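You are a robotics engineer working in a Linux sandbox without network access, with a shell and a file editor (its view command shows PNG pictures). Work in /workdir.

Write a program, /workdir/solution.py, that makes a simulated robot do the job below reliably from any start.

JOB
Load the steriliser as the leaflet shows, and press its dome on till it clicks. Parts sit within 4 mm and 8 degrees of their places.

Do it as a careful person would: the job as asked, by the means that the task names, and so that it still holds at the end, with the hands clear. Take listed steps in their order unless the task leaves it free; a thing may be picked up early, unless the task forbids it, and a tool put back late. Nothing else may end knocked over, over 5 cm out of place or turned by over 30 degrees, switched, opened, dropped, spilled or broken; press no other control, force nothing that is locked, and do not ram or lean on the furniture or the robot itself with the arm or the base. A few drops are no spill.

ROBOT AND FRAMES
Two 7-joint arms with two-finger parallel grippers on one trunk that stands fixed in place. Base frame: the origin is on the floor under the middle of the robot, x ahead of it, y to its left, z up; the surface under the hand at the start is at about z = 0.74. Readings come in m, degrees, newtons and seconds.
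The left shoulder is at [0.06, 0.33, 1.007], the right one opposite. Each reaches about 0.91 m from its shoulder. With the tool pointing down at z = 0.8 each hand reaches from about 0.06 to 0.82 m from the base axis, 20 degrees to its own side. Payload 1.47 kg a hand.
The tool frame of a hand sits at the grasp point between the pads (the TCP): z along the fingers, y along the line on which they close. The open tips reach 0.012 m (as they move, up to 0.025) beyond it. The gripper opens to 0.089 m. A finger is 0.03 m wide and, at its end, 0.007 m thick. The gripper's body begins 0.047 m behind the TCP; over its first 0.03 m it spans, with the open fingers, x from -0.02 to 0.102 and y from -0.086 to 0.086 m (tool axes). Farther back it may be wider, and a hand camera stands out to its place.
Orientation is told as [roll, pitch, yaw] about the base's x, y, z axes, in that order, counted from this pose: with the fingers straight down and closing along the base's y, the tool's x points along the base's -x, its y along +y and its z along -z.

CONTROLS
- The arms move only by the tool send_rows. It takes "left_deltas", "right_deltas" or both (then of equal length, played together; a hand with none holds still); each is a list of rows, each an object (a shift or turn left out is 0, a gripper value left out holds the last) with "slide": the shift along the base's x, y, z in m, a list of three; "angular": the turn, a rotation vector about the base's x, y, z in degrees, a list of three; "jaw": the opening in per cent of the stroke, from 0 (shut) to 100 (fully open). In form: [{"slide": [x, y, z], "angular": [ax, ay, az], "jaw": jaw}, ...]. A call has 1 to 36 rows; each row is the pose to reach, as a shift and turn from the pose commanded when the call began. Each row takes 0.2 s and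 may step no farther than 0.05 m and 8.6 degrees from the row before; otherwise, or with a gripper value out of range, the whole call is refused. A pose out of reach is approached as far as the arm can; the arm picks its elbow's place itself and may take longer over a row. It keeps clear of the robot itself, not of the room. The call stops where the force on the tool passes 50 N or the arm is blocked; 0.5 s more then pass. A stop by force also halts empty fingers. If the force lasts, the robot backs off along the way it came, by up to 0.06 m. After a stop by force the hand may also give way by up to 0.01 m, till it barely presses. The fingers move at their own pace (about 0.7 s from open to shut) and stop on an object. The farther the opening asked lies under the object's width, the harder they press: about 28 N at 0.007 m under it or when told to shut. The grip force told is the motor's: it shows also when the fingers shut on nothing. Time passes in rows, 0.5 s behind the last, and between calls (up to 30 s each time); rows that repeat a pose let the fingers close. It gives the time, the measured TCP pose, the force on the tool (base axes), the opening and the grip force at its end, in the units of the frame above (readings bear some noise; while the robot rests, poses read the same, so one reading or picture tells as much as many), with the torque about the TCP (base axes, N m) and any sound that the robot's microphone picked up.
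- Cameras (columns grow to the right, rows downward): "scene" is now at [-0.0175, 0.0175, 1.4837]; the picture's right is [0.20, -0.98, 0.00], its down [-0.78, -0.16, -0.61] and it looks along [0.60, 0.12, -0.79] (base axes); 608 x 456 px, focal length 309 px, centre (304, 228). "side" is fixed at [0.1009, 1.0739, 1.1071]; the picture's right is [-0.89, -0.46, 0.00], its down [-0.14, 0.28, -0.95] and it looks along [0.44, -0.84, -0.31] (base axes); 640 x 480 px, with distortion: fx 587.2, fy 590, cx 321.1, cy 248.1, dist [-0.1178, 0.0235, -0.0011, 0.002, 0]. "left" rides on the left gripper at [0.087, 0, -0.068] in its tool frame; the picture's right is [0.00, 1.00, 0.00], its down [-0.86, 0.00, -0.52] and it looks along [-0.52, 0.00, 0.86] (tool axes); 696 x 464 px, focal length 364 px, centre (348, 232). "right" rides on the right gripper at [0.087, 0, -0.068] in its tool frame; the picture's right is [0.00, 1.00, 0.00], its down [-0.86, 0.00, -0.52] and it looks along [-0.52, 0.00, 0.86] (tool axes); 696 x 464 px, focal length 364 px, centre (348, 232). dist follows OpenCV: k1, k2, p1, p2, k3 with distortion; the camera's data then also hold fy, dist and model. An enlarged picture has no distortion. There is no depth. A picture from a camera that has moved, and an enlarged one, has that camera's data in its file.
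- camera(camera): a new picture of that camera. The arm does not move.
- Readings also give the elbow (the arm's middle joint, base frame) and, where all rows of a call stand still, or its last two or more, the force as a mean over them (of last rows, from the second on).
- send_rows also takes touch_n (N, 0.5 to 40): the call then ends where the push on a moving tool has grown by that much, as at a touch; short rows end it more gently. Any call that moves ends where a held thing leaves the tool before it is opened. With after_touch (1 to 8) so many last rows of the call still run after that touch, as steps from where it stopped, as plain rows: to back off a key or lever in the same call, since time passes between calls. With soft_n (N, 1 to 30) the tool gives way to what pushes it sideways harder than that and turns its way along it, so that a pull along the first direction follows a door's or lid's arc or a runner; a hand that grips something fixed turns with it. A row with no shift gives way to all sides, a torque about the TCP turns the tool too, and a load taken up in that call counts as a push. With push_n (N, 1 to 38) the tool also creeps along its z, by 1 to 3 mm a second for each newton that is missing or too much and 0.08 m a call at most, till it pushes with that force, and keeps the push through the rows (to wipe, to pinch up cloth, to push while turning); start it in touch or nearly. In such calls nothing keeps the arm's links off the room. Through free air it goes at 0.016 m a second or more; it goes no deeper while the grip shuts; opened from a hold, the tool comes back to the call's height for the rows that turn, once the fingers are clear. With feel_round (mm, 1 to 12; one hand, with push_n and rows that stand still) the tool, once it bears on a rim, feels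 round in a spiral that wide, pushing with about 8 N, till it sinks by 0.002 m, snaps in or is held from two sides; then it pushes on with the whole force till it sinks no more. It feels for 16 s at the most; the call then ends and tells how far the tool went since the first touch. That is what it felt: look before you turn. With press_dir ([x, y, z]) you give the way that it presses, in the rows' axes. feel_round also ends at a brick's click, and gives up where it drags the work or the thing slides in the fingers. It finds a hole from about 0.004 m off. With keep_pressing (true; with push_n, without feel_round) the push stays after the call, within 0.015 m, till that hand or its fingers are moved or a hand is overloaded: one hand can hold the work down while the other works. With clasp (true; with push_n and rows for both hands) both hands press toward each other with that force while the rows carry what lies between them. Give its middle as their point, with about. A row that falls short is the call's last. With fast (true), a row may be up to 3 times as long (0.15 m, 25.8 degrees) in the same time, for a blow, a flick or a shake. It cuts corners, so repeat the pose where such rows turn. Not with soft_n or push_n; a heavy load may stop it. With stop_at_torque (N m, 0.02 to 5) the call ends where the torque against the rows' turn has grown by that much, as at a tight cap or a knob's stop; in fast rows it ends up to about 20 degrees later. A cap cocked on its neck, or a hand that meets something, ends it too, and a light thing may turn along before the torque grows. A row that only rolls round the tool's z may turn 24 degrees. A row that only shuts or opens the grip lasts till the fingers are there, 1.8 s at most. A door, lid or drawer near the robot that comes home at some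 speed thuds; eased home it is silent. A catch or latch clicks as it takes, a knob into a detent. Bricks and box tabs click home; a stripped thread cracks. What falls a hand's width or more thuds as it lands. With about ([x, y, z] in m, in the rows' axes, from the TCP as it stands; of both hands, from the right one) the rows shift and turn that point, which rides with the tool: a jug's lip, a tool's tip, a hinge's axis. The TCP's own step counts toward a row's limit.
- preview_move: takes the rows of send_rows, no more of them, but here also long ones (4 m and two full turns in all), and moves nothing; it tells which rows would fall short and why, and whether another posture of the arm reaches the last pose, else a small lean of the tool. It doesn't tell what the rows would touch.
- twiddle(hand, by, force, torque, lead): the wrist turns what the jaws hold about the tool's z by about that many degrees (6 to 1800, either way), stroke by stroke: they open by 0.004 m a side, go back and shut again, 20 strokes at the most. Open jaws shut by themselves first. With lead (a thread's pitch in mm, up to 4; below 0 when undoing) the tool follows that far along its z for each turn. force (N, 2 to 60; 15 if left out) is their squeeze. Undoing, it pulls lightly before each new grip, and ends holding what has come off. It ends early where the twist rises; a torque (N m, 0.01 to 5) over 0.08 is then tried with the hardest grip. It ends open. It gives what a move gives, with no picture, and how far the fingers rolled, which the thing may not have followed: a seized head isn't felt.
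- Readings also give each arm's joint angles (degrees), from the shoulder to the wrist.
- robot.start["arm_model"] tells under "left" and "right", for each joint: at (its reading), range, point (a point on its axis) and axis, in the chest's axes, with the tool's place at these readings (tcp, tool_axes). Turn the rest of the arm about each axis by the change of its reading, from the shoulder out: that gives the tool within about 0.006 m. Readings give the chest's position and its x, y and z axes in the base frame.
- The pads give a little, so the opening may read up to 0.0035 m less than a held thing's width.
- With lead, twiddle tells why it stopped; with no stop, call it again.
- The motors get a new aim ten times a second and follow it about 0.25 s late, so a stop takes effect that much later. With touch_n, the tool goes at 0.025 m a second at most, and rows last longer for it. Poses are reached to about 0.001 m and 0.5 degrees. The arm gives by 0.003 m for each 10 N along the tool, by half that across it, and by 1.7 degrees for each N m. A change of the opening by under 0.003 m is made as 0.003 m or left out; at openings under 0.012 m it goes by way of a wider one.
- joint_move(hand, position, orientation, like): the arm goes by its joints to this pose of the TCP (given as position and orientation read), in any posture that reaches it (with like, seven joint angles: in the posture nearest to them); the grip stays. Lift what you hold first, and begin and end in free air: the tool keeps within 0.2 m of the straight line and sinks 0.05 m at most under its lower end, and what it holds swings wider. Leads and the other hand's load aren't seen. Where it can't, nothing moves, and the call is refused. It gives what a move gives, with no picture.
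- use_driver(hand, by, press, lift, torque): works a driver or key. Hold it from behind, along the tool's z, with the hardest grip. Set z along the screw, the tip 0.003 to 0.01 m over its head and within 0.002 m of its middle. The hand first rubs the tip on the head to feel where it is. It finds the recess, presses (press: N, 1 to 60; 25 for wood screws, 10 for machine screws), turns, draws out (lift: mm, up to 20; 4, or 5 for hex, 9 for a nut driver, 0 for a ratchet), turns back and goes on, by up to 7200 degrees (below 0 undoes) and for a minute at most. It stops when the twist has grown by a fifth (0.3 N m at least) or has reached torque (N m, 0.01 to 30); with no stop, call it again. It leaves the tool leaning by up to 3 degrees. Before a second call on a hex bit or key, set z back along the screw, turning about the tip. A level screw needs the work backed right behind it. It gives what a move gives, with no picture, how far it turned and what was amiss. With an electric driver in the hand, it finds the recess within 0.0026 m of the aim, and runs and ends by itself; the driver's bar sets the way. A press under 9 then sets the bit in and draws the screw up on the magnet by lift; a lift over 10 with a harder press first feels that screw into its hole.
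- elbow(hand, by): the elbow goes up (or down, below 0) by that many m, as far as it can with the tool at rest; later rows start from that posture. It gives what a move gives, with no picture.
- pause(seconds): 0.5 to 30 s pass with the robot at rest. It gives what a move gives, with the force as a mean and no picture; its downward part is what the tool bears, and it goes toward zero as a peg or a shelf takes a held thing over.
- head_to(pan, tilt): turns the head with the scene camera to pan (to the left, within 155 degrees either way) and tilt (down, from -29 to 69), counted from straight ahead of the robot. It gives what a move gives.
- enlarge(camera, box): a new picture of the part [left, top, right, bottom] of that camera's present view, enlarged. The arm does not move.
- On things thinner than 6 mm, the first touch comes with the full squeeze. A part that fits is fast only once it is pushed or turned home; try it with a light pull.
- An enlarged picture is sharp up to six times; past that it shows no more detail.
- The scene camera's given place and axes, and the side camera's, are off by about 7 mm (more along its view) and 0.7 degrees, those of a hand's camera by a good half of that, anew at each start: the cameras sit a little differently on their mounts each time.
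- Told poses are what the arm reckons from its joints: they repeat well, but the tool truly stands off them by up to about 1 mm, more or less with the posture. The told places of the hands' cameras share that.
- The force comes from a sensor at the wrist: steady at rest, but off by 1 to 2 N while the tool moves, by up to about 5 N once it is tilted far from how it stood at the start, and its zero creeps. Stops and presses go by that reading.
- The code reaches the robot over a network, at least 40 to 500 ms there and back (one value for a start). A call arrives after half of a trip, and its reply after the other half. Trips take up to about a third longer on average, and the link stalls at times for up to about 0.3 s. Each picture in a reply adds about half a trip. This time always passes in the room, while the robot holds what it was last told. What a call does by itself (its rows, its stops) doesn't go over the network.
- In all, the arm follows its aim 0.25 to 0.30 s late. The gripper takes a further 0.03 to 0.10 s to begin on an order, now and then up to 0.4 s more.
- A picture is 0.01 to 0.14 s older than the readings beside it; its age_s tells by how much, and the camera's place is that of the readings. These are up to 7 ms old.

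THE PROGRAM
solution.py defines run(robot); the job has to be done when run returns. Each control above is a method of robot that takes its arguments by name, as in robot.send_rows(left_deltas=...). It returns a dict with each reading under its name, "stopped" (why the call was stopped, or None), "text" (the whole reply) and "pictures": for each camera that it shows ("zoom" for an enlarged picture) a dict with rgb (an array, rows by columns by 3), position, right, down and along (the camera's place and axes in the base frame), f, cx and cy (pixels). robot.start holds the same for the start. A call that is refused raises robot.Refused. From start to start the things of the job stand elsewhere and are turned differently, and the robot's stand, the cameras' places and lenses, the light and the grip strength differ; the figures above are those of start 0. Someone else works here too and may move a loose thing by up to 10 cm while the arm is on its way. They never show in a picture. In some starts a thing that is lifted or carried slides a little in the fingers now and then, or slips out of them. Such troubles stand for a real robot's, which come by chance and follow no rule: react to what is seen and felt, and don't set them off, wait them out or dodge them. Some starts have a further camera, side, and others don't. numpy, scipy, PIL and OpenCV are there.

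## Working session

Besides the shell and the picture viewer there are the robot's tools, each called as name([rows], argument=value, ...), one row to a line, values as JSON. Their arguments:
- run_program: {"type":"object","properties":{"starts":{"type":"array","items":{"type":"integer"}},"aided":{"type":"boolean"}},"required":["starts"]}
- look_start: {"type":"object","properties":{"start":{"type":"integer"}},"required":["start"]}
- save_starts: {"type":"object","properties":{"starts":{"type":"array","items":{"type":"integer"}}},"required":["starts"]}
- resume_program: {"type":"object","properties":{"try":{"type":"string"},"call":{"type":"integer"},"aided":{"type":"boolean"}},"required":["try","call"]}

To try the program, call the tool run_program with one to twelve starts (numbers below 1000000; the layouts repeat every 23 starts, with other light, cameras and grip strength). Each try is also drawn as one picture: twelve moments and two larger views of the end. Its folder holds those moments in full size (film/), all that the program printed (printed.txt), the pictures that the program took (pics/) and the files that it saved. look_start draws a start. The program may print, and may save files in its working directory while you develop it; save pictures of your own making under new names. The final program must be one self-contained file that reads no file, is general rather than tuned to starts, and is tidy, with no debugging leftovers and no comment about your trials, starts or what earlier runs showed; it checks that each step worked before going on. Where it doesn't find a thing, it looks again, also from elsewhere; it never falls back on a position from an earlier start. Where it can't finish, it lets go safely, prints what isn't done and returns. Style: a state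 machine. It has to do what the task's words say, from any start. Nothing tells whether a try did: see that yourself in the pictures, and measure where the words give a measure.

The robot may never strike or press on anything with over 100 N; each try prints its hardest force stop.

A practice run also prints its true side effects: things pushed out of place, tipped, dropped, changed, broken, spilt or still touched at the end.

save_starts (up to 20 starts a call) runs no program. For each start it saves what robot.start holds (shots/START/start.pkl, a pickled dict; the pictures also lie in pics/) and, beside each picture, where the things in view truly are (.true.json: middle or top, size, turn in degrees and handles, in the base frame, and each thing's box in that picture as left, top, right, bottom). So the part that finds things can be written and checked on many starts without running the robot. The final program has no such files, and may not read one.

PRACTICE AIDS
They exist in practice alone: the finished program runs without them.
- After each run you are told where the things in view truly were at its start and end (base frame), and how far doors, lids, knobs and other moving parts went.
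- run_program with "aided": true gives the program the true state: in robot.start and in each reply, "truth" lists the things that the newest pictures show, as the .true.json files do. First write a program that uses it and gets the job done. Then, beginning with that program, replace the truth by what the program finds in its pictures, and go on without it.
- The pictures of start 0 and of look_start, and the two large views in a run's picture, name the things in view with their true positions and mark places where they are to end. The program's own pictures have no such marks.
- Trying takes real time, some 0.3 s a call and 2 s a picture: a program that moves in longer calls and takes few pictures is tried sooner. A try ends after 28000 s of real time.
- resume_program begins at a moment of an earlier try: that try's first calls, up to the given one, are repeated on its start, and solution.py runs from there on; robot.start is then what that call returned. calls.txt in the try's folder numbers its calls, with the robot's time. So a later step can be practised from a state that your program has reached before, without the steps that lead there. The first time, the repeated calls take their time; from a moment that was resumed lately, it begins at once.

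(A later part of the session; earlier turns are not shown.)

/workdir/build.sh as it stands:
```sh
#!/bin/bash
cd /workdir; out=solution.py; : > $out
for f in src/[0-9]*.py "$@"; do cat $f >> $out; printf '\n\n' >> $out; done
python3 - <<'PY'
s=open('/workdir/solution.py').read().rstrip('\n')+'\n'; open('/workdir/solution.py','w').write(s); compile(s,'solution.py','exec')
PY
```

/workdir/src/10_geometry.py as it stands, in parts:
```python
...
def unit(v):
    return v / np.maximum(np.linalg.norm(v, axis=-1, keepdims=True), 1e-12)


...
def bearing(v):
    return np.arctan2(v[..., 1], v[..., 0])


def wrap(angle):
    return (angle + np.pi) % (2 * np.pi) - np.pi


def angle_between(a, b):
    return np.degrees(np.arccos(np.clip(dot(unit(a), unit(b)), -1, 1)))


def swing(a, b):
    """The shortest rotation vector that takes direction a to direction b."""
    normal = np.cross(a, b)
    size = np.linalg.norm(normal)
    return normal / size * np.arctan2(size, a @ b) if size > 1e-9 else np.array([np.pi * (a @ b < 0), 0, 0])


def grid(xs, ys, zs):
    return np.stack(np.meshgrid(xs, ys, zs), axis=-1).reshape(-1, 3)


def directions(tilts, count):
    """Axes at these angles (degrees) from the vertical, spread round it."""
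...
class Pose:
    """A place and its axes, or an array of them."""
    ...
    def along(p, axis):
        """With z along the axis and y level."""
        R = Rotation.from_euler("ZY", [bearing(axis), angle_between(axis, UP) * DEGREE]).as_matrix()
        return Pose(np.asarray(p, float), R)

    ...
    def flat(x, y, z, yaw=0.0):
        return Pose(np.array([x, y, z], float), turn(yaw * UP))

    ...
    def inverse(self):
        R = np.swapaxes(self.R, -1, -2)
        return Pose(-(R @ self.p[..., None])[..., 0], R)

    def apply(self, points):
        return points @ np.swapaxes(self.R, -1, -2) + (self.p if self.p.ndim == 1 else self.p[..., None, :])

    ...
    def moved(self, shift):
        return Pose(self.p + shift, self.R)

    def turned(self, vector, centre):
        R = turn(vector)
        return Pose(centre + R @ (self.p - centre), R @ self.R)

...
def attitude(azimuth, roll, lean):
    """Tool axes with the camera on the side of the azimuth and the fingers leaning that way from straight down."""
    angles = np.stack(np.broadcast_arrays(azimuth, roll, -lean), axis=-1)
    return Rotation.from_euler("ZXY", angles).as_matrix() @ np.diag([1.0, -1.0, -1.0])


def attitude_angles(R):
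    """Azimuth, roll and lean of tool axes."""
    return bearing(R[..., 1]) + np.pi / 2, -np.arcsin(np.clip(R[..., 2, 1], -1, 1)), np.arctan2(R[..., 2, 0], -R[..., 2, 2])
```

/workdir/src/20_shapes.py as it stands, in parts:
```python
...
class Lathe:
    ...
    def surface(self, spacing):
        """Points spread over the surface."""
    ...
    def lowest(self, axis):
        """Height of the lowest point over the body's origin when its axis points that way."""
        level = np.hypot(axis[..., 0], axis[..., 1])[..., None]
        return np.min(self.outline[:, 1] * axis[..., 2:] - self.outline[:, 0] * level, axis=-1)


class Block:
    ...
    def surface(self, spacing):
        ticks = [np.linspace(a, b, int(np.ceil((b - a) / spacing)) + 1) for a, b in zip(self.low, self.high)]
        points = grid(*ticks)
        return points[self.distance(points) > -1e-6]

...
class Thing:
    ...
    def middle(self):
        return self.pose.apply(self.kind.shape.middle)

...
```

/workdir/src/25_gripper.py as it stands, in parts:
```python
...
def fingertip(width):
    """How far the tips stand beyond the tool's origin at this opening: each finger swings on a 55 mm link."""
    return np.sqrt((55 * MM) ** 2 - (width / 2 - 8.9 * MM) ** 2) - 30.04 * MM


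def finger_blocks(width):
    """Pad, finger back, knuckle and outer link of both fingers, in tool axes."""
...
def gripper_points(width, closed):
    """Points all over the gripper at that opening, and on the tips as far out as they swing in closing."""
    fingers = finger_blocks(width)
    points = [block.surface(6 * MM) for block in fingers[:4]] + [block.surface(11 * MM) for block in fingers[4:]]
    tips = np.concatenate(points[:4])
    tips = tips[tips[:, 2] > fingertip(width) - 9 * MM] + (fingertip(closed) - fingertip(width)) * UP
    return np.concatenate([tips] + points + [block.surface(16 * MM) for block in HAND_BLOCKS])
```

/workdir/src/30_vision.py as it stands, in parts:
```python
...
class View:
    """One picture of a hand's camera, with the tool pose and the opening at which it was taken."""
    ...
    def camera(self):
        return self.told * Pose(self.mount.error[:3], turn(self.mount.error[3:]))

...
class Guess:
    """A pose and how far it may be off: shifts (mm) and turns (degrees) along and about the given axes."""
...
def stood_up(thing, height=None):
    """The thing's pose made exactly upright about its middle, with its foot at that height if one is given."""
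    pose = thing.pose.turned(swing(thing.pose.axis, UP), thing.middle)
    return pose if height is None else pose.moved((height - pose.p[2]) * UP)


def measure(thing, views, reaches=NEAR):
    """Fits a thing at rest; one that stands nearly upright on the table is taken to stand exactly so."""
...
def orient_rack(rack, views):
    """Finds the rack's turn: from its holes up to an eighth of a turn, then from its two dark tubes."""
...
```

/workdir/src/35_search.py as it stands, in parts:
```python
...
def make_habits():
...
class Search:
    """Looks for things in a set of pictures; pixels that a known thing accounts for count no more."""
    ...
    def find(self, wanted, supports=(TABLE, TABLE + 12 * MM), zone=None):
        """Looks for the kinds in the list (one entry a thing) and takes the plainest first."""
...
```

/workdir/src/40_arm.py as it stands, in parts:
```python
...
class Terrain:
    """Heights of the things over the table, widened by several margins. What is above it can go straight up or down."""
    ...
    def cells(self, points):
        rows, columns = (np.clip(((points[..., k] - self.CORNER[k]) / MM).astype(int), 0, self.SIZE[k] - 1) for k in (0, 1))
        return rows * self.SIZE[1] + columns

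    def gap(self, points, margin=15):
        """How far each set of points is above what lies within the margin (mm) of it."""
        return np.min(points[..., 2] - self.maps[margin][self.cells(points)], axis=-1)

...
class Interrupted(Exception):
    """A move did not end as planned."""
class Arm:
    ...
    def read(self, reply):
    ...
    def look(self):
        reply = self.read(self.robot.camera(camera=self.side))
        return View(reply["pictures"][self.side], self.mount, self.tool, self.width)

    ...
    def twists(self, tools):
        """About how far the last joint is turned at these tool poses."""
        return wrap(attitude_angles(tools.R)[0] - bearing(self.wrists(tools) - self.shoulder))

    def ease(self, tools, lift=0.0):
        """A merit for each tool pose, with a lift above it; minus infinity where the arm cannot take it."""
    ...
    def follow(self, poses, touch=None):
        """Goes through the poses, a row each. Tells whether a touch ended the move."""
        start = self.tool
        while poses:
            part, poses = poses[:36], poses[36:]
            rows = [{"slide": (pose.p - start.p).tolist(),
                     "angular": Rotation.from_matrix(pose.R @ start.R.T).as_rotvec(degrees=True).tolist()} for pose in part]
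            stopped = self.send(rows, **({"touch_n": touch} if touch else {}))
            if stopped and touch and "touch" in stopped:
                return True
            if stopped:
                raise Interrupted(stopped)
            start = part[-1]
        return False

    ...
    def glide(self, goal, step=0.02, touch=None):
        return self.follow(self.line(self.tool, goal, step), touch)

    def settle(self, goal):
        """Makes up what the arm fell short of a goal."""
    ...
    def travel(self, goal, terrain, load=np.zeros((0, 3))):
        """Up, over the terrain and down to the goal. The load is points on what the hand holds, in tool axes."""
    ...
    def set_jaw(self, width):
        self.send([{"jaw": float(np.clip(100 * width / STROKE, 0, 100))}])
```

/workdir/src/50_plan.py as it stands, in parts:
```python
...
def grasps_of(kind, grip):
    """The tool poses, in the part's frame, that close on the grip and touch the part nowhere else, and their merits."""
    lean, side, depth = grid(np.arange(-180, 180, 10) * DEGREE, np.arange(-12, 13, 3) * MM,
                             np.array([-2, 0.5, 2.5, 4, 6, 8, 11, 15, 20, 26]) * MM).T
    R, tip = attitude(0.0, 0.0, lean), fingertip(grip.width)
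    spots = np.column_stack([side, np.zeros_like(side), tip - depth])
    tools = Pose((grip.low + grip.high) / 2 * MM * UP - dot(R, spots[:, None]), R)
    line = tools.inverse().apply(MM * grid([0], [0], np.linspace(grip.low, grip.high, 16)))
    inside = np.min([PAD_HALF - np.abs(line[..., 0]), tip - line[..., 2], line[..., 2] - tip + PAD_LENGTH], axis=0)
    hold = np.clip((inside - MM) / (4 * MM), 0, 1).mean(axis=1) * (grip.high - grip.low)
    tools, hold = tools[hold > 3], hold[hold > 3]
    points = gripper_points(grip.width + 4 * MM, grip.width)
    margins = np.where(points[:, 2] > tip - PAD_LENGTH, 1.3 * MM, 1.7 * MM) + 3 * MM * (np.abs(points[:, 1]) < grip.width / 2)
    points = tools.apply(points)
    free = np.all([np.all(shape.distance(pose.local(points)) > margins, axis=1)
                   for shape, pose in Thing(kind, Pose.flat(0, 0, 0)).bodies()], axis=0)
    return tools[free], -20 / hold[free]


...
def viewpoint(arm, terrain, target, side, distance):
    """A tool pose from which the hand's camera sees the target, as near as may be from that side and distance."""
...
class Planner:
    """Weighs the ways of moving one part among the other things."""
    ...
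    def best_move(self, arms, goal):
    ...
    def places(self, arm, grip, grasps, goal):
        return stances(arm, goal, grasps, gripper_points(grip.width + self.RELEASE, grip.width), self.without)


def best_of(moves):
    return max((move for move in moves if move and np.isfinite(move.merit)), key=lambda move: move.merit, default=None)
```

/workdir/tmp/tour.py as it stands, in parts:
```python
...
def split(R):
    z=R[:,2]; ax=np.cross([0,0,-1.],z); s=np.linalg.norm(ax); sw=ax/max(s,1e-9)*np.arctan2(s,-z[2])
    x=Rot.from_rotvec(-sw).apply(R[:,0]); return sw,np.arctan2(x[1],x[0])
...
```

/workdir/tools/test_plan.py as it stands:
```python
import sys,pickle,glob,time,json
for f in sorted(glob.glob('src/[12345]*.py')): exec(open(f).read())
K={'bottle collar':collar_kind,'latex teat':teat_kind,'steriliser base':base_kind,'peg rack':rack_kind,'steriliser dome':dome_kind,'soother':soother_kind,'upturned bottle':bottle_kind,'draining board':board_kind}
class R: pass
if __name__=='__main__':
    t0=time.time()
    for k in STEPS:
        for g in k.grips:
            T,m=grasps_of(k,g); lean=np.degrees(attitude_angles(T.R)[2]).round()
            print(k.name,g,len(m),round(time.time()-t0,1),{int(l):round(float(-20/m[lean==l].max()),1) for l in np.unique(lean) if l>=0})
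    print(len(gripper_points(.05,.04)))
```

```bash
cd /workdir && python3 - <<'EOF'
p='src/50_plan.py'; s=open(p).read()
s=s.replace('''    points = gripper_points(grip.width + 4 * MM, grip.width)
    margins = np.where(points[:, 2] > tip - PAD_LENGTH, 1.3 * MM, 1.7 * MM) + 3 * MM * (np.abs(points[:, 1]) < grip.width / 2)
''','''    pad = finger_blocks(grip.width)[0].surface(2.5 * MM) + [0, 2 * MM, 0]
    points = np.concatenate([pad, gripper_points(grip.width + 4 * MM, grip.width)])
    margins = np.where(points[:, 2] < -0.046, 4 * MM, 1.3 * MM)
''')
open(p,'w').write(s)
EOF
cat > src/60_job.py <<'EOF'
# ---------------------------------------------------------------- what is where

KINDS = STEPS + [base_kind, board_kind, leaflet_kind]


class Scene:
    """The things whose places are known, and those that have gone from where they were."""

    def __init__(self):
        self.habits = make_habits()
        self.things, self.lost = [], []
        self.table = np.zeros((0, 2), np.float32)

    def all_of(self, kind):
        return [thing for thing in self.things if thing.kind is kind]

    def missing(self):
        return [kind for kind in KINDS for _ in range(kind.count - len(self.all_of(kind)))]

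    def terrain(self, without=None):
        return Terrain([thing for thing in self.things + self.lost if thing is not without])

    def lose(self, thing):
        self.things.remove(thing)
        self.lost.append(thing)

    def seats(self, kind):
        """Where the things of this kind belong, the farthest first."""
        holder = self.all_of(rack_kind if kind in PLACES else base_kind)
        if not holder:
            return []
        if kind not in PLACES:
            return [holder[0].pose.moved((RACK_LEDGE if kind is rack_kind else DOME_LEDGE) * UP)]
        peg, height = PLACES[kind]
        seats = [holder[0].pose * Pose.flat(*spot[:2], height * MM) for spot, at in zip(STATION_SPOTS, STATIONS) if at is peg]
        return sorted(seats, key=lambda seat: -seat.p[0])

    @staticmethod
    def sits_at(thing, seat):
        return (np.linalg.norm(thing.middle - seat.apply(thing.kind.shape.middle)) < 3.5 * MM
                and angle_between(thing.pose.axis, seat.axis) < 7)

    def is_seated(self, thing):
        return thing.kind in STEPS and any(self.sits_at(thing, seat) for seat in self.seats(thing.kind))

    def empty_seats(self, kind):
        return [seat for seat in self.seats(kind) if not any(self.sits_at(thing, seat) for thing in self.all_of(kind))]

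    def next_step(self):
        return next((kind for kind in STEPS if self.empty_seats(kind)), None)

    def confirm(self, thing, views, reaches=WIDE):
        """Refines the pose of a thing that is about where it was. Parts on the rack go with the rack."""
        trial = Thing(thing.kind, thing.pose)
        turns = (0.3, 0.3, 5) if thing.pose.tilt < 1.5 else (2, 2, 8)
        share = adjust({trial: Guess(thing.pose, (8, 8, 1), turns)}, views, reaches)[trial]
        if share < thing.kind.least_share:
            return False
        if thing.kind is rack_kind:
            for part in [part for part in self.things if part.kind in PLACES and self.is_seated(part)]:
                part.pose = trial.pose * thing.pose.inverse() * part.pose
        thing.pose = trial.pose
        return True

    def find_missing(self, views):
        """Searches the pictures for all that is missing."""
        for kinds in ([rack_kind, base_kind], [dome_kind, *PLACES], [board_kind, leaflet_kind]):
            wanted = [kind for kind in self.missing() if kind in kinds]
            supports = [TABLE] + [TABLE + height for height in (12 * MM, 25 * MM, 45 * MM) if self.lost or height < 0.02]
            found = Search(self.habits, views, self.things).find(wanted, supports if PLACES.keys() & wanted else [TABLE])
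            for thing in found:
                if thing.kind is rack_kind:
                    orient_rack(thing, views)
                if thing.kind in (board_kind, leaflet_kind) or measure(thing, views, WIDE[1:]) > thing.kind.least_share:
                    self.things.append(thing)
        self.lost = [thing for thing in self.lost if thing.kind in self.missing()]

    def calibrate(self, things, views, reaches, by_holes):
        """Finds how the cameras sit on their mounts, from things that stand on the table."""
        upright = [thing for thing in things if thing.kind not in (soother_kind, bottle_kind, board_kind, leaflet_kind)
                   and thing.pose.tilt < 37 and abs(thing.middle[2] - thing.kind.shape.middle[2] - TABLE) < 0.02]
        guesses = {thing: Guess(stood_up(thing, TABLE), (15, 15, 0.5), (0.1, 0.1, 15)) for thing in upright}
        adjust(guesses, views, reaches, list(dict.fromkeys(view.mount for view in views)), by_holes)

    def note_table(self):
        """The table reaches at least as far as the things on it."""
        spots = np.array([thing.middle[:2] for thing in self.things], np.float32)
        rims = [thing.pose.apply(0.08 * directions([90], 12))[:, :2] for thing in self.things
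                if thing.kind in (base_kind, rack_kind, dome_kind)]
        self.table = cv2.convexHull(np.concatenate([spots, *rims]).astype(np.float32))

    def free_spots(self, part, terrain):
        """Places on the table with room for the part, those that suit both arms and are roomiest first."""
        spots = grid(np.arange(0.36, 0.85, 0.01), np.arange(-0.3, 0.6, 0.01), [TABLE])
        inside = np.array([cv2.pointPolygonTest(self.table, (float(x), float(y)), True) for x, y, _ in spots])
        taken = (terrain.maps[1] > TABLE + MM).reshape(Terrain.SIZE)
        room = cv2.distanceTransform((~taken).astype(np.uint8), cv2.DIST_L2, 5).ravel()[terrain.cells(spots)] * MM
        room = room - part.kind.shape.radius
        merits = np.minimum(room, 0.08) - 0.2 * np.linalg.norm(spots[:, :2] - [0.52, 0.1], axis=1)
        merits[(room < 0.012) | (inside < 0.02)] = -np.inf
        chosen = []
        while np.isfinite(merits.max()) and len(chosen) < 8:
            chosen.append(spots[np.argmax(merits)])
            merits[np.linalg.norm(spots - chosen[-1], axis=1) < 0.07] = -np.inf
        return chosen


# ---------------------------------------------------------------- the job

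class State(Enum):
    SURVEY = auto()
    SEARCH = auto()
    PLAN = auto()
    APPROACH = auto()
    GRASP = auto()
    CARRY = auto()
    SET_DOWN = auto()
    CHECK = auto()
    RECOVER = auto()
    PRESS = auto()
    FINISH = auto()
    END = auto()


# Where each hand's camera looks first: x, y and the side (degrees) it looks from.
FIRST_LOOKS = {"right": [(0.58, -0.15, 100), (0.7, -0.17, 10), (0.56, -0.15, -80)],
               "left": [(0.58, 0.38, -100), (0.6, 0.38, -10), (0.6, 0.42, 80)]}
HOVER = 0.075
GOOD_MOVE = -19


class Job:
    def __init__(self, robot):
        self.arms = self.left, self.right = Arm(robot, "left"), Arm(robot, "right")
        self.scene = Scene()
        self.move = None
        self.searches = self.moves = self.second_looks = 0
        self.clicked = False

    def run(self):
        state = State.SURVEY
        while state is not State.END:
            try:
                state = getattr(self, state.name.lower())()
            except Interrupted as reason:
                print(f"{state.name.lower()} interrupted: {reason}")
                state = State.END if state in (State.FINISH, State.RECOVER) else State.RECOVER

    def park(self, arm, terrain):
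        if np.linalg.norm(arm.tool.p - arm.parking.p) > 0.02:
            arm.travel(arm.parking, terrain)

    def take_turn(self, arm, terrain):
        """Only one arm is over the table at a time."""
        self.park(self.right if arm is self.left else self.left, terrain)

    def look_round(self, arm, target, sides, distance, terrain):
        """Pictures of the target from these sides (degrees from straight beyond it)."""
        self.take_turn(arm, terrain)
        if arm.width < STROKE - 5 * MM:
            arm.set_jaw(STROKE)
        views = []
        for side in sorted(sides, reverse=bool(arm.twists(arm.tool) > 0)):
            pose = viewpoint(arm, terrain, target, bearing(target - arm.shoulder) + side * DEGREE, distance)
            if pose:
                arm.travel(pose, terrain)
                views.append(arm.look())
        return views

    def nearest_arm(self, target):
        return min(self.arms, key=lambda arm: np.linalg.norm(target - arm.shoulder))

    def survey(self):
        scene, unknown = self.scene, Terrain([], floor=1.01)
        views = [arm.look() for arm in self.arms]
        for arm in (self.right, self.left):
            for x, y, side in FIRST_LOOKS[arm.side][::1 if arm.last_joint * FIRST_LOOKS[arm.side][0][2] > 0 else -1]:
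                arm.travel(viewpoint(arm, unknown, np.array([x, y, TABLE]), side * DEGREE, 0.46), unknown)
                views.append(arm.look())
            if arm is self.right:
                self.park(arm, unknown)
        search = Search(scene.habits, views)
        rough = search.find([rack_kind, base_kind], [TABLE]) + search.find([dome_kind] + 3 * [collar_kind, teat_kind], [TABLE])
        scene.calibrate(rough, views, (12,) + WIDE, by_holes=False)
        scene.find_missing(views)
        if not scene.missing():
            terrain = scene.terrain()
            for arm, kinds in ((self.left, [rack_kind]), (self.right, [collar_kind, teat_kind])):
                middles = [thing.middle for thing in scene.things if thing.kind in kinds]
                target = min(middles, key=lambda middle: np.linalg.norm(middle - arm.shoulder))
                views += self.look_round(arm, target, (-90, 90), 0.22, terrain)
            scene.calibrate(scene.things, views, NEAR, by_holes=True)
            for thing in scene.things:
                if thing.kind not in (board_kind, leaflet_kind):
                    measure(thing, views)
        scene.note_table()
        return State.SEARCH

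    def search(self):
        scene = self.scene
        if not scene.missing():
            self.searches = 0
            return State.PLAN
        targets = [thing.middle for thing in scene.lost[:1]] * 2
        targets += [np.array([x, y, TABLE]) for x, y in ((0.5, 0.5), (0.5, -0.15), (0.5, 0.2), (0.8, 0), (0.78, 0.45))]
        if self.searches >= len(targets):
            return State.FINISH
        target, terrain = targets[self.searches], Terrain(scene.things + scene.lost, floor=TABLE + 0.16)
        sides, distance = ((-60, 50, 130), 0.42) if self.searches else ((-110, 0, 110), 0.35)
        scene.find_missing(self.look_round(self.nearest_arm(target), target, sides, distance, terrain))
        self.searches += 1
        return State.SEARCH

    def plan(self):
        scene = self.scene
        kind = scene.next_step()
        if kind is None:
            return State.PRESS
        self.moves += 1
        if self.moves > 60:
            return State.FINISH
        planners = [Planner(part, scene.things) for part in scene.all_of(kind) if not scene.is_seated(part)]
        seat = scene.empty_seats(kind)[0]
        self.move = best_of(planner.best_move(self.arms, seat) for planner in planners)
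        if not self.move or self.move.merit < GOOD_MOVE:
            self.move = best_of([self.move] + [self.relay(planner) for planner in planners])
        self.second_looks = 0
        return State.APPROACH if self.move else State.FINISH

    def relay(self, planner):
        """A move that sets the part down on the table, more upright or within better reach."""
        part = planner.part
        spots = self.scene.free_spots(part, planner.without)
        for tilt in part.kind.rests:
            moves = []
            for spot in spots:
                for axis in directions([tilt], 8):
                    if tilt < 30 or axis @ unit(spot - self.left.shoulder) < -0.3:
                        shape = part.kind.shape
                        foot = spot - shape.middle[2] * axis * [1, 1, 0] - shape.lowest(axis) * UP
                        moves.append(planner.best_move(self.arms, Pose.along(foot, axis)))
                move = best_of(moves)
                if move and move.merit > GOOD_MOVE:
                    return move
        return None

    def approach(self):
        move, scene = self.move, self.scene
        arm, part = move.arm, move.part
        terrain = scene.terrain()
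        self.take_turn(arm, terrain)
        arm.travel(move.pick.moved(HOVER * UP), terrain)
        arm.set_jaw(max(move.opening, 0.06))
        before = Thing(part.kind, part.pose)
        if not scene.confirm(part, [arm.look()]):
            scene.lose(part)
            return State.SEARCH
        if np.linalg.norm(part.middle - before.middle) > 3 * MM:
            return State.PLAN
        move.pick = move.pick.turned(swing(before.pose.axis, part.pose.axis), before.middle).moved(part.middle - before.middle)
        return State.GRASP

    def grasp(self):
        move = self.move
        arm, grip = move.arm, move.grip
        arm.set_jaw(move.opening)
        arm.settle(move.pick.moved(HOVER * UP))
        if arm.glide(move.pick, step=0.005, touch=5):
            raise Interrupted("the fingers met something on the way down")
        arm.settle(move.pick)
        arm.set_jaw(grip.width - grip.squeeze * MM)
        if not grip.width - (grip.squeeze - 1.5) * MM < arm.width < grip.width + 3 * MM:
            raise Interrupted("the fingers did not close on the part")
        move.held = arm.tool.inverse() * move.part.pose
        move.held = move.held.moved([0, -move.held.apply((grip.low + grip.high) / 2 * MM * UP)[1], 0])
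        arm.glide(arm.tool.moved(0.05 * UP), step=0.015)
        return State.CARRY

    def measure_held(self, view):
        """Finds how the part lies in the fingers: it can slide and swing only between the pads."""
        move = self.move
        part = Thing(move.part.kind, view.tool * move.held)
        share = adjust({part: Guess(part.pose, (3, 0.5, 3), (0.5, 4, 0.5), view.tool.R)}, [view], WIDE)[part]
        if share < part.kind.least_share:
            raise Interrupted("the part is not where it was in the fingers")
        move.held = view.tool.inverse() * part.pose

    def placing_pose(self, planner):
        move = self.move
        merits, tools = planner.places(move.arm, move.grip, move.held.inverse()[None], move.goal)
        if not np.isfinite(merits[0]):
            raise Interrupted("the part cannot be set down as it is held")
        return tools[0]

    def carry(self):
        move, scene = self.move, self.scene
        arm, part = move.arm, move.part
        planner = Planner(part, scene.things)
        self.measure_held(arm.look())
        place = self.placing_pose(planner)
        rise = 0.02 - planner.without.gap(move.goal.apply(part.kind.shape.skin))
        arm.travel(place.moved(max(rise, 0.04) * UP), planner.without, move.held.apply(part.kind.shape.surface(0.01)))
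        view = arm.look()
        goal = place * move.held
        self.measure_held(view)
        if part.kind in PLACES and move.goal.p[2] > TABLE + 0.02:
            rack = scene.all_of(rack_kind)[0]
            before = rack.pose
            if not scene.confirm(rack, [view], NEAR):
                print("rack not confirmed")
            goal = rack.pose * before.inverse() * goal
        move.goal = goal
        return State.SET_DOWN

    def set_down(self):
        move = self.move
        arm, part = move.arm, move.part
        place = move.goal * move.held.inverse()
        over = place.moved((arm.tool.p[2] - place.p[2]) * UP)
        arm.settle(over)
        if arm.glide(place.moved(4 * MM * UP), step=0.004, touch=5):
            raise Interrupted("the part met something on the way down")
        arm.glide(place.moved(-MM * UP), step=0.001, touch=3)
        part.pose = arm.tool * move.held
        move.held = None
        arm.set_jaw(move.grip.width + Planner.RELEASE)
        arm.glide(arm.tool.moved(HOVER * UP), step=0.015)
        return State.CHECK

    def check(self):
        arm, part = self.move.arm, self.move.part
        arm.set_jaw(STROKE)
        if part.kind is rack_kind:
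            measure(part, self.look_round(arm, part.middle, (-90, 90), 0.25, self.scene.terrain()))
        elif not self.scene.confirm(part, [arm.look()]):
            self.scene.lose(part)
        return State.SEARCH

    def recover(self):
        return State.FINISH

    def press(self):
        return State.FINISH

    def finish(self):
        terrain = self.scene.terrain()
        for arm in self.arms:
            self.park(arm, terrain)
        return State.END


def run(robot):
    Job(robot).run()
EOF
cat > tmp/dev.py <<'EOF'
# ---- development logging
import time as _time, pickle as _pickle, traceback as _tb
_K={'bottle collar':collar_kind,'latex teat':teat_kind,'steriliser base':base_kind,'peg rack':rack_kind,'steriliser dome':dome_kind,'soother':soother_kind,'upturned bottle':bottle_kind,'draining board':board_kind,'leaflet':leaflet_kind}
_D=dict(truth=[],t=0,n=0,views=[],job=None,state='')
def _f(v,k=1000): return '['+' '.join(f'{x*k:.1f}' for x in v)+']'
def _err(t):
    c=[x for x in _D['truth'] if _K.get(x['name']) is t.kind]
    if not c: return f'{t.kind.name} {t.middle.round(3)} T{t.pose.tilt:.0f}'
    x=min(c,key=lambda x:np.linalg.norm(x['centre']-t.middle)); e=t.middle-x['centre']
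    if t.kind in(board_kind,leaflet_kind): e[2]=0
    return f"{t.kind.name} e{_f(e)} T{t.pose.tilt:.0f}/{x['tilt']}"+(f" y{np.degrees(wrap(bearing(t.pose.R[:,0])-np.radians(x['yaw']))):.1f}" if t.kind is rack_kind else '')
class _Spy:
    def __init__(s,r): s.r=r; s.start=r.start; s.Refused=r.Refused
    def __getattr__(s,n):
        def call(**kw):
            r=getattr(s.r,n)(**kw); _D['n']+=1; _D['t']=r.get('time_s',_D['t'])
            if r.get('pictures') and r.get('truth'):
                new=r['truth']; _D['fresh']=new
                _D['truth']=new if _D['state']!='survey' else _D['truth']+new
            if n=='send_rows':
                h='left' if 'left_deltas' in kw else 'right'; rows=kw[h+'_deltas']
                snd=[l for l in r['text'].split('\n') if 'sound' in l.lower()]
                if r['stopped'] or snd or 'jaw' in rows[0] or _D.get('all'):
                    print(f"      #{_D['n']} {h[0]} n{len(rows)} jaw{rows[0].get('jaw',-1):.0f} p{r[h+'_position']} w{r[h+'_grip_width']} g{r[h+'_gripper_force']} F{r[h+'_wrist_force']}",r['stopped'] or '',*snd)
            return r
        return call
_adjust=adjust
def adjust(guesses,views,reaches=NEAR,mounts=(),by_holes=True):
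    before={t:Thing(t.kind,t.pose) for t in guesses}
    sh=_adjust(guesses,views,reaches,mounts,by_holes)
    if _D['state']!='survey':
        for t in sh: print(f"    fit#{_D['n']} {_err(t)} moved{_f(t.middle-before[t].middle)} {angle_between(t.pose.axis,before[t].pose.axis):.1f}deg s{sh[t]:.2f}")
    elif mounts: print('    mounts',[_f(np.r_[m.error[:3],m.error[3:]*0.0573]) for m in mounts])
    return sh
def _wrap(name):
    f=getattr(Job,name)
    def g(self):
        _D['state']=name; t0=_time.process_time(); print(f"{name.upper()} #{_D['n']} t{_D['t']:.0f}")
        r=f(self)
        if name=='survey': print('   ','; '.join(_err(t) for t in self.scene.things),'MISSING',[k.name for k in self.scene.missing()])
        if name=='plan' and self.move:
            m=self.move; a=np.degrees(attitude_angles(m.pick.R))
            print(f"    {m.arm.side} {m.part.kind.name} at {m.part.middle.round(3)} T{m.part.pose.tilt:.0f} -> {m.goal.p.round(3)} T{m.goal.tilt:.0f} merit {m.merit:.1f} grip r{m.grip.radius} open {m.opening*1000:.0f} att {a.round()} cpu{_time.process_time()-t0:.1f}")
        return r
    setattr(Job,name,g)
for _s in State:
    if _s is not State.END: _wrap(_s.name.lower())
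def run(robot):
    job=Job(_Spy(robot))
    try: job.run()
    except Exception: print(_tb.format_exc())
    print('END',_D['n'],_D['t'],'cpu',round(_time.process_time()))
    print('\n'*3000)
EOF
./build.sh tmp/dev.py && python3 tools/test_plan.py | cut -c1-220
```

```text
rack Grip(radius=12, low=66, high=76, squeeze=8) 1150 1.3 {0: 10.0, 10: 10.0, 20: 10.0, 30: 10.0, 40: 10.0, 50: 10.0, 60: 10.0, 70: 10.0, 80: 10.0, 90: 10.0, 100: 10.0}
collar Grip(radius=21, low=0, high=18, squeeze=8) 2852 1.6 {0: 18.0, 10: 18.0, 20: 18.0, 30: 18.0, 40: 18.0, 50: 18.0, 60: 18.0, 70: 18.0, 80: 18.0, 90: 18.0, 100: 18.0, 110: 18.0, 120: 18.0, 130: 18.0, 140: 18.0, 150: 1
teat Grip(radius=12.7, low=2.5, high=15.5, squeeze=5) 175 1.8 {0: 7.4, 10: 7.4, 20: 6.8, 30: 7.1, 40: 7.2, 50: 7.1, 60: 7.0, 70: 7.0, 80: 7.0, 90: 7.0, 100: 7.0}
soother Grip(radius=9.3, low=31, high=42, squeeze=8) 83 2.0 {0: 6.4, 10: 5.0, 20: 4.8, 30: 5.0, 40: 4.9, 70: 4.0, 80: 5.5, 90: 6.0}
soother Grip(radius=20, low=26, high=30, squeeze=8) 1550 2.1 {0: 4.0, 10: 4.0, 20: 4.0, 30: 4.0, 40: 4.0, 50: 4.0, 60: 4.0, 70: 4.0, 80: 4.0, 90: 4.0, 100: 4.0, 110: 4.0, 120: 4.0, 130: 4.0, 140: 4.0, 150: 4.0, 160: 4.0,
bottle Grip(radius=24.5, low=72, high=107, squeeze=8) 2156 2.4 {0: 32.1, 10: 32.6, 20: 33.4, 30: 34.8, 40: 34.2, 50: 30.6, 60: 27.1, 70: 25.0, 80: 23.9, 90: 23.7, 100: 23.9, 110: 25.0, 120: 27.1, 130: 28.9, 140: 11.3}
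dome Grip(radius=18, low=143, high=155, squeeze=8) 717 2.7 {0: 12.0, 10: 12.0, 20: 12.0, 30: 12.0, 40: 12.0, 50: 12.0, 60: 12.0, 70: 12.0, 80: 12.0}
1160
```

run_program(starts=[0,1], aided=true)

```text
start 0: the program ran to its end; ended at 1 s after 1 calls; force stops 0; side effects: none; picture: runs/008_start0/film.png
truly, at the start (base frame, m): steriliser base middle [0.634, 0.176, 0.761], turned 57.0 degrees; peg rack middle [0.652, 0.513, 0.779], turned -158.0 degrees; upturned bottle middle [0.414, 0.637, 0.765], turned -180.0 degrees; bottle collar middle [0.35, 0.238, 0.75], turned 72.0 degrees; latex teat middle [0.459, -0.075, 0.759], turned -162.0 degrees; upturned bottle middle [0.425, 0.428, 0.806], turned -65.0 degrees; bottle collar middle [0.4, 0.033, 0.75], turned 27.0 degrees; latex teat middle [0.366, -0.238, 0.759], turned -18.0 degrees; upturned bottle middle [0.37, 0.337, 0.796], turned -156.0 degrees; bottle collar middle [0.443, -0.245, 0.75], turned -83.0 degrees; latex teat middle [0.479, -0.381, 0.759], turned -117.0 degrees; soother middle [0.425, 0.264, 0.776], turned -90.0 degrees; soother middle [0.492, 0.065, 0.754], turned -97.0 degrees; steriliser dome middle [0.646, -0.201, 0.819], turned 85.0 degrees; draining board middle [0.425, 0.35, 0.76], turned -90.0 degrees
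truly, at the end (base frame, m): steriliser base middle [0.634, 0.176, 0.761], turned 57.0 degrees; peg rack middle [0.652, 0.513, 0.779], turned -158.0 degrees; upturned bottle middle [0.414, 0.637, 0.765], turned -180.0 degrees; bottle collar middle [0.35, 0.238, 0.75], turned 72.0 degrees; latex teat middle [0.459, -0.075, 0.759], turned -162.0 degrees; upturned bottle middle [0.425, 0.428, 0.806], turned -65.0 degrees; bottle collar middle [0.4, 0.033, 0.75], turned 27.0 degrees; latex teat middle [0.366, -0.238, 0.759], turned -18.0 degrees; upturned bottle middle [0.37, 0.337, 0.796], turned -156.0 degrees; bottle collar middle [0.443, -0.245, 0.75], turned -83.0 degrees; latex teat middle [0.479, -0.381, 0.759], turned -117.0 degrees; soother middle [0.425, 0.264, 0.776], turned -90.0 degrees; soother middle [0.492, 0.065, 0.754], turned -97.0 degrees; steriliser dome middle [0.646, -0.201, 0.819], turned 85.0 degrees; draining board middle [0.425, 0.35, 0.76], turned -90.0 degrees

start 1: the program ran to its end; ended at 1 s after 1 calls; force stops 0; side effects: none; picture: runs/008_start1/film.png
truly, at the start (base frame, m): steriliser base middle [0.639, 0.047, 0.761], turned -81.0 degrees; peg rack middle [0.649, 0.346, 0.779], turned 1.0 degrees; upturned bottle middle [0.545, 0.497, 0.796], turned -8.0 degrees; bottle collar middle [0.437, -0.076, 0.75], turned -161.0 degrees; latex teat middle [0.496, -0.425, 0.759], turned -51.0 degrees; upturned bottle middle [0.334, 0.292, 0.796], turned 74.0 degrees; bottle collar middle [0.362, -0.093, 0.75], turned -132.0 degrees; latex teat middle [0.503, -0.489, 0.759], turned 149.0 degrees; upturned bottle middle [0.398, 0.01, 0.796], turned -55.0 degrees; bottle collar middle [0.47, -0.279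, 0.75], turned 39.0 degrees; latex teat middle [0.494, -0.157, 0.759], turned 99.0 degrees; soother middle [0.465, 0.237, 0.759], turned -40.0 degrees; soother middle [0.468, 0.357, 0.759], turned -98.0 degrees; steriliser dome middle [0.68, -0.255, 0.819], turned -104.0 degrees; draining board middle [0.425, 0.25, 0.76], turned -90.0 degrees
truly, at the end (base frame, m): steriliser base middle [0.639, 0.047, 0.761], turned -81.0 degrees; peg rack middle [0.649, 0.346, 0.779], turned 1.0 degrees; upturned bottle middle [0.545, 0.497, 0.796], turned -8.0 degrees; bottle collar middle [0.437, -0.076, 0.75], turned -161.0 degrees; latex teat middle [0.496, -0.425, 0.759], turned -51.0 degrees; upturned bottle middle [0.334, 0.292, 0.796], turned 74.0 degrees; bottle collar middle [0.362, -0.093, 0.75], turned -132.0 degrees; latex teat middle [0.503, -0.489, 0.759], turned 149.0 degrees; upturned bottle middle [0.398, 0.01, 0.796], turned -55.0 degrees; bottle collar middle [0.47, -0.279, 0.75], turned 39.0 degrees; latex teat middle [0.494, -0.157, 0.759], turned 99.0 degrees; soother middle [0.465, 0.237, 0.759], turned -40.0 degrees; soother middle [0.468, 0.357, 0.759], turned -98.0 degrees; steriliser dome middle [0.68, -0.255, 0.819], turned -104.0 degrees; draining board middle [0.425, 0.25, 0.76], turned -90.0 degrees
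```

```bash
cd /workdir && grep -v '^$' runs/008_start0/printed.txt | tail -20; python3 -c "
import json;print(open('shots/0/pics/000_left.json').read())"; cat runs/007_start1/calls.txt | head -8 | cut -c1-400
```

```text
SURVEY #0 t0
Traceback (most recent call last):
  File "solution.py", line 1599, in run
    try: job.run()
         ~~~~~~~^^
  File "solution.py", line 1338, in run
    state = getattr(self, state.name.lower())()
  File "solution.py", line 1588, in g
    r=f(self)
  File "solution.py", line 1369, in survey
    views = [arm.look() for arm in self.arms]
             ~~~~~~~~^^
  File "solution.py", line 972, in look
    reply = self.read(self.robot.camera(camera=self.side))
  File "solution.py", line 963, in read
    R = Rotation.from_euler("xyz", reply[self.side + "_orientation"], degrees=True).as_matrix() @ np.diag([-1.0, 1, -1])
                                   ~~~~~^^^^^^^^^^^^^^^^^^^^^^^^^^^^
KeyError: 'left_orientation'
END 1 0 cpu 1
{"position": [0.4019, 0.3535, 1.1188], "right": [-0.0022, 1.0, -0.0012], "down": [0.8554, 0.0025, 0.5179], "along": [0.5179, 0.0, -0.8554], "f": 364.1, "cx": 348.0, "cy": 232.0, "age_s": 0.024}
1 0.2 s preview_move
2 3.2 s send_rows
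3 3.5 s camera
4 3.9 s preview_move
5 7.3 s send_rows
6 7.6 s camera
7 8.0 s preview_move
8 11.5 s send_rows
```

```bash
cd /workdir && python3 - <<'EOF'
p='src/40_arm.py'; s=open(p).read()
s=s.replace('''        reply = self.read(self.robot.camera(camera=self.side))
        return View(reply["pictures"][self.side], self.mount, self.tool, self.width)''','''        return View(self.robot.camera(camera=self.side)["pictures"][self.side], self.mount, self.tool, self.width)''')
open(p,'w').write(s)
EOF
./build.sh tmp/dev.py; wc -l src/*.py solution.py
cat > tools/log.sh <<'EOF'
#!/bin/bash
# usage: tools/log.sh start  -> newest printed.txt of that start without blank lines
d=$(ls -d /workdir/runs/*_start$1 | tail -1); grep -v '^$' $d/printed.txt
EOF
chmod +x tools/log.sh
```

```text
   131 src/10_geometry.py
   209 src/20_shapes.py
    37 src/25_gripper.py
   293 src/30_vision.py
   229 src/35_search.py
   177 src/40_arm.py
   103 src/50_plan.py
   353 src/60_job.py
  1601 solution.py
  3133 total
```

run_program(starts=[0], aided=true)

```text
start 0: the program ran to its end; ended at 109 s after 44 calls; force stops 0; side effects: st rack is still touched; picture: runs/009_start0/film.png
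truly, at the start (base frame, m): steriliser base middle [0.634, 0.176, 0.761], turned 57.0 degrees; peg rack middle [0.652, 0.513, 0.779], turned -158.0 degrees; upturned bottle middle [0.414, 0.637, 0.765], turned -180.0 degrees; bottle collar middle [0.35, 0.238, 0.75], turned 72.0 degrees; latex teat middle [0.459, -0.075, 0.759], turned -162.0 degrees; upturned bottle middle [0.425, 0.428, 0.806], turned -65.0 degrees; bottle collar middle [0.4, 0.033, 0.75], turned 27.0 degrees; latex teat middle [0.366, -0.238, 0.759], turned -18.0 degrees; upturned bottle middle [0.37, 0.337, 0.796], turned -156.0 degrees; bottle collar middle [0.443, -0.245, 0.75], turned -83.0 degrees; latex teat middle [0.479, -0.381, 0.759], turned -117.0 degrees; soother middle [0.425, 0.264, 0.776], turned -90.0 degrees; soother middle [0.492, 0.065, 0.754], turned -97.0 degrees; steriliser dome middle [0.646, -0.201, 0.819], turned 85.0 degrees; draining board middle [0.425, 0.35, 0.76], turned -90.0 degrees
truly, at the end (base frame, m): steriliser base middle [0.634, 0.176, 0.761], turned 57.0 degrees; peg rack middle [0.333, 0.501, 1.069], turned -158.0 degrees; upturned bottle middle [0.414, 0.637, 0.765], turned -180.0 degrees; bottle collar middle [0.35, 0.238, 0.75], turned 72.0 degrees; latex teat middle [0.459, -0.075, 0.759], turned -162.0 degrees; upturned bottle middle [0.425, 0.428, 0.806], turned -65.0 degrees; bottle collar middle [0.4, 0.033, 0.75], turned 27.0 degrees; latex teat middle [0.366, -0.238, 0.759], turned -18.0 degrees; upturned bottle middle [0.37, 0.337, 0.796], turned -156.0 degrees; bottle collar middle [0.443, -0.245, 0.75], turned -83.0 degrees; latex teat middle [0.479, -0.381, 0.759], turned -117.0 degrees; soother middle [0.425, 0.264, 0.776], turned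 -90.0 degrees; soother middle [0.492, 0.065, 0.754], turned -97.0 degrees; steriliser dome middle [0.646, -0.201, 0.819], turned 85.0 degrees; draining board middle [0.425, 0.35, 0.76], turned -90.0 degrees
```

```bash
cd /workdir && tools/log.sh 0 | cut -c1-600 | head -90
```

```text
SURVEY #0 t0
    mounts ['[-0.4 1.1 -2.1 0.1 0.1 -0.3]', '[-1.7 -2.7 -0.1 -0.1 0.0 0.1]']
    mounts ['[-1.0 1.0 -1.6 0.0 0.1 -0.3]', '[-2.5 -2.7 0.8 -0.1 0.1 0.1]']
    base e[-0.7 -0.9 -0.6] T0/0; rack e[-0.9 -0.4 0.1] T0/0 y0.3; dome e[-0.7 -1.3 -0.0] T0/0; soother e[-0.4 -0.3 1.5] T0/0; collar e[-0.9 -1.1 -0.0] T0/0; soother e[-0.9 -1.0 0.4] T59/59; collar e[-0.4 -0.5 -0.6] T0/0; teat e[-0.2 -1.4 0.5] T0/0; teat e[-0.3 -0.7 0.9] T0/0; collar e[-0.3 -0.4 -0.8] T0/0; teat e[-0.2 -0.6 0.9] T0/0; bottle e[-1.1 -1.6 -0.4] T92/90; bottle e[-0.5 -0.2 -0.6] T0/0; bottle e[0.1 -0.3 -0.1] T0/0; leaflet e[-3.3 0.6 0.0] T0/0; board e[-1.2 -0.4 0.0] T0/0 MISSING []
SEARCH #24 t70
PLAN #24 t70
    left rack at [0.651 0.513 0.779] T0 -> [0.633 0.175 0.758] T0 merit -7.2 grip r12 open 37 att [19. -0.  0.] cpu3.4
APPROACH #24 t70
      #27 l n1 jaw68 p[0.6483, 0.5109, 0.886] w0.06 g0.1 F[0.3, 0.2, -0.3] 
    fit#28 rack e[-1.0 -0.2 0.2] T0/0 y0.2 moved[-0.1 0.2 0.0] 0.1deg s0.83
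GRASP #28 t83
      #29 l n1 jaw42 p[0.6481, 0.5106, 0.886] w0.0369 g0.1 F[0.3, 0.2, -0.2] 
      #37 l n1 jaw18 p[0.6477, 0.5119, 0.8096] w0.0236 g27.5 F[0.1, 0.3, 0.2] 
CARRY #38 t96
    fit#39 rack e[-0.9 -0.1 0.7] T0/0 y0.3 moved[0.3 -0.9 1.0] 0.2deg s0.88
    fit#41 rack e[-0.7 0.4 1.0] T0/0 y-0.5 moved[-0.0 0.4 -0.2] 0.0deg s0.85
SET_DOWN #41 t100
      #43 l n5 jaw-1 p[0.6304, 0.1761, 0.8286] w0.0236 g27.3 F[0.0, -0.2, -0.8] stopped in row 5 (left hand): the force on the tool changed by as much as was asked; the commanded pose now lies on the row's line, as far along as the tool got
set_down interrupted: stopped in row 5 (left hand): the force on the tool changed by as much as was asked; the commanded pose now lies on the row's line, as far along as the tool got
RECOVER #43 t105
FINISH #43 t105
END 44 109.0 cpu 25
```

```bash
cd /workdir && python3 - <<'EOF'
p='src/40_arm.py'; s=open(p).read()
s=s.replace('''if stopped and touch and "touch" in stopped:''','''if stopped and "as much as was asked" in stopped:''')
open(p,'w').write(s)
p='src/60_job.py'; s=open(p).read()
s=s.replace('''        return (np.linalg.norm(thing.middle - seat.apply(thing.kind.shape.middle)) < 3.5 * MM
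                and angle_between(thing.pose.axis, seat.axis) < 7)''','''        off = thing.middle - seat.apply(thing.kind.shape.middle)
        if thing.kind is dome_kind:
            off[2] *= 0.3
        return np.linalg.norm(off) < 3.5 * MM and angle_between(thing.pose.axis, seat.axis) < 7''')
s=s.replace('''        if arm.glide(place.moved(4 * MM * UP), step=0.004, touch=5):
            raise Interrupted("the part met something on the way down")
        arm.glide(place.moved(-MM * UP), step=0.001, touch=3)
''','''        if arm.glide(place.moved((14 if part.kind is dome_kind else 4) * MM * UP), step=0.004, touch=5):
            raise Interrupted("the part met something on the way down")
        arm.glide(place.moved(-MM * UP), step=0.001, touch=3)
        print("    set", (arm.tool.p - place.p).round(4))
''')
s=s.replace('''    def recover(self):
        return State.FINISH

    def press(self):
        return State.FINISH
''','''    def recover(self):
        move, scene = self.move, self.scene
        arm, part = move.arm, move.part
        holding = move.held and arm.width > move.grip.width - (move.grip.squeeze - 1.5) * MM
        if holding:
            self.second_looks += 1
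            arm.glide(arm.tool.moved(0.04 * UP))
            return State.CARRY if self.second_looks < 3 else State.FINISH
        if move.held:
            part.pose = Pose.flat(*(arm.tool * move.held).p[:2], TABLE)
        move.held = None
        arm.set_jaw(move.opening)
        arm.glide(arm.tool.moved(0.06 * UP))
        if part in scene.things:
            scene.lose(part)
        return State.SEARCH

    def press(self):
        scene = self.scene
        dome, terrain = scene.all_of(dome_kind)[0], scene.terrain()
        top = dome.pose.apply(DOME.height * UP)
        azimuth, lean = grid(np.arange(0, 360, 15) * DEGREE, np.arange(0, 41, 5) * DEGREE, [0]).T[:2]
        R = attitude(azimuth, 0.0, lean)
        edge = np.column_stack([-PAD_HALF * np.minimum(lean / (5 * DEGREE), 1), 0 * lean, fingertip(0.0) + 0 * lean])
        tools = Pose(top - dot(R, edge[:, None]), R)
        arm = max(self.arms, key=lambda arm: arm.ease(tools, 0.05).max())
        touch = tools[np.argmax(arm.ease(tools, 0.05) - lean / (10 * DEGREE))]
        self.take_turn(arm, terrain)
        arm.set_jaw(0.0)
        arm.travel(touch.moved(0.025 * UP), terrain)
        arm.settle(touch.moved(0.025 * UP))
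        arm.glide(touch.moved(-0.01 * UP), step=0.002, touch=3)
        for _ in range(16):
            arm.glide(arm.tool.moved(-1.5 * MM * UP), step=0.001)
            print("    press", (arm.tool.p - touch.p).round(4), arm.force, [l for l in arm.text.split("\\n") if "sound" in l or "click" in l])
            if arm.force[2] > 44:
                break
        print(arm.text)
        arm.glide(touch.moved(0.05 * UP))
        return State.FINISH
''')
open(p,'w').write(s)
p='tmp/dev.py'; s=open(p).read()
s=s.replace("r['stopped'] or '',*snd)","(r['stopped'] or '').replace('the force on the tool changed by as much as was asked; the commanded pose now lies on the row\\'s line, as far along as the tool got','TOUCH'),*snd)")
s=s.replace("or 'jaw' in rows[0] or","or ('jaw' in rows[0] and r[h+'_gripper_force']>1) or")
open(p,'w').write(s)
EOF
./build.sh tmp/dev.py
```

```text
(no output)
```

run_program(starts=[0,1], aided=true)

```text
start 0: the program ran to its end; ended at 537 s after 269 calls; force stops 0; side effects: st teat1 is still touched; picture: runs/010_start0/film.png
truly, at the start (base frame, m): steriliser base middle [0.634, 0.176, 0.761], turned 57.0 degrees; peg rack middle [0.652, 0.513, 0.779], turned -158.0 degrees; upturned bottle middle [0.414, 0.637, 0.765], turned -180.0 degrees; bottle collar middle [0.35, 0.238, 0.75], turned 72.0 degrees; latex teat middle [0.459, -0.075, 0.759], turned -162.0 degrees; upturned bottle middle [0.425, 0.428, 0.806], turned -65.0 degrees; bottle collar middle [0.4, 0.033, 0.75], turned 27.0 degrees; latex teat middle [0.366, -0.238, 0.759], turned -18.0 degrees; upturned bottle middle [0.37, 0.337, 0.796], turned -156.0 degrees; bottle collar middle [0.443, -0.245, 0.75], turned -83.0 degrees; latex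 teat middle [0.479, -0.381, 0.759], turned -117.0 degrees; soother middle [0.425, 0.264, 0.776], turned -90.0 degrees; soother middle [0.492, 0.065, 0.754], turned -97.0 degrees; steriliser dome middle [0.646, -0.201, 0.819], turned 85.0 degrees; draining board middle [0.425, 0.35, 0.76], turned -90.0 degrees
truly, at the end (base frame, m): steriliser base middle [0.634, 0.176, 0.761], turned 57.0 degrees; peg rack middle [0.635, 0.174, 0.797], turned 171.0 degrees; upturned bottle middle [0.414, 0.637, 0.765], turned -180.0 degrees; bottle collar middle [0.645, 0.243, 0.772], turned 117.0 degrees; latex teat middle [0.677, 0.118, 0.801], turned -156.0 degrees; upturned bottle middle [0.425, 0.428, 0.806], turned -65.0 degrees; bottle collar middle [0.676, 0.118, 0.772], turned 14.0 degrees; latex teat middle [0.335, 0.503, 1.089], turned 59.0 degrees; upturned bottle middle [0.37, 0.337, 0.796], turned -156.0 degrees; bottle collar middle [0.579, 0.134, 0.772], turned -55.0 degrees; latex teat middle [0.479, -0.381, 0.759], turned -117.0 degrees; soother middle [0.425, 0.264, 0.776], turned -90.0 degrees; soother middle [0.492, 0.065, 0.754], turned -97.0 degrees; steriliser dome middle [0.646, -0.201, 0.819], turned 85.0 degrees; draining board middle [0.425, 0.35, 0.76], turned -90.0 degrees

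start 1: the program ran to its end; ended at 340 s after 153 calls; force stops 0; side effects: st teat2 is still touched; picture: runs/010_start1/film.png
truly, at the start (base frame, m): steriliser base middle [0.639, 0.047, 0.761], turned -81.0 degrees; peg rack middle [0.649, 0.346, 0.779], turned 1.0 degrees; upturned bottle middle [0.545, 0.497, 0.796], turned -8.0 degrees; bottle collar middle [0.437, -0.076, 0.75], turned -161.0 degrees; latex teat middle [0.496, -0.425, 0.759], turned -51.0 degrees; upturned bottle middle [0.334, 0.292, 0.796], turned 74.0 degrees; bottle collar middle [0.362, -0.093, 0.75], turned -132.0 degrees; latex teat middle [0.503, -0.489, 0.759], turned 149.0 degrees; upturned bottle middle [0.398, 0.01, 0.796], turned -55.0 degrees; bottle collar middle [0.47, -0.279, 0.75], turned 39.0 degrees; latex teat middle [0.494, -0.157, 0.759], turned 99.0 degrees; soother middle [0.465, 0.237, 0.759], turned -40.0 degrees; soother middle [0.468, 0.357, 0.759], turned -98.0 degrees; steriliser dome middle [0.68, -0.255, 0.819], turned -104.0 degrees; draining board middle [0.425, 0.25, 0.76], turned -90.0 degrees
truly, at the end (base frame, m): steriliser base middle [0.639, 0.047, 0.761], turned -81.0 degrees; peg rack middle [0.638, 0.048, 0.797], turned -27.0 degrees; upturned bottle middle [0.545, 0.497, 0.796], turned -8.0 degrees; bottle collar middle [0.616, 0.115, 0.772], turned -130.0 degrees; latex teat middle [0.496, -0.425, 0.759], turned -51.0 degrees; upturned bottle middle [0.334, 0.292, 0.796], turned 74.0 degrees; bottle collar middle [0.704, 0.069, 0.772], turned -52.0 degrees; latex teat middle [0.503, -0.489, 0.759], turned 149.0 degrees; upturned bottle middle [0.398, 0.01, 0.796], turned -55.0 degrees; bottle collar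 middle [0.606, -0.014, 0.772], turned 103.0 degrees; latex teat middle [0.323, 0.498, 1.088], turned 172.0 degrees; soother middle [0.465, 0.237, 0.759], turned -40.0 degrees; soother middle [0.468, 0.357, 0.759], turned -98.0 degrees; steriliser dome middle [0.68, -0.255, 0.819], turned -104.0 degrees; draining board middle [0.425, 0.25, 0.76], turned -90.0 degrees
```

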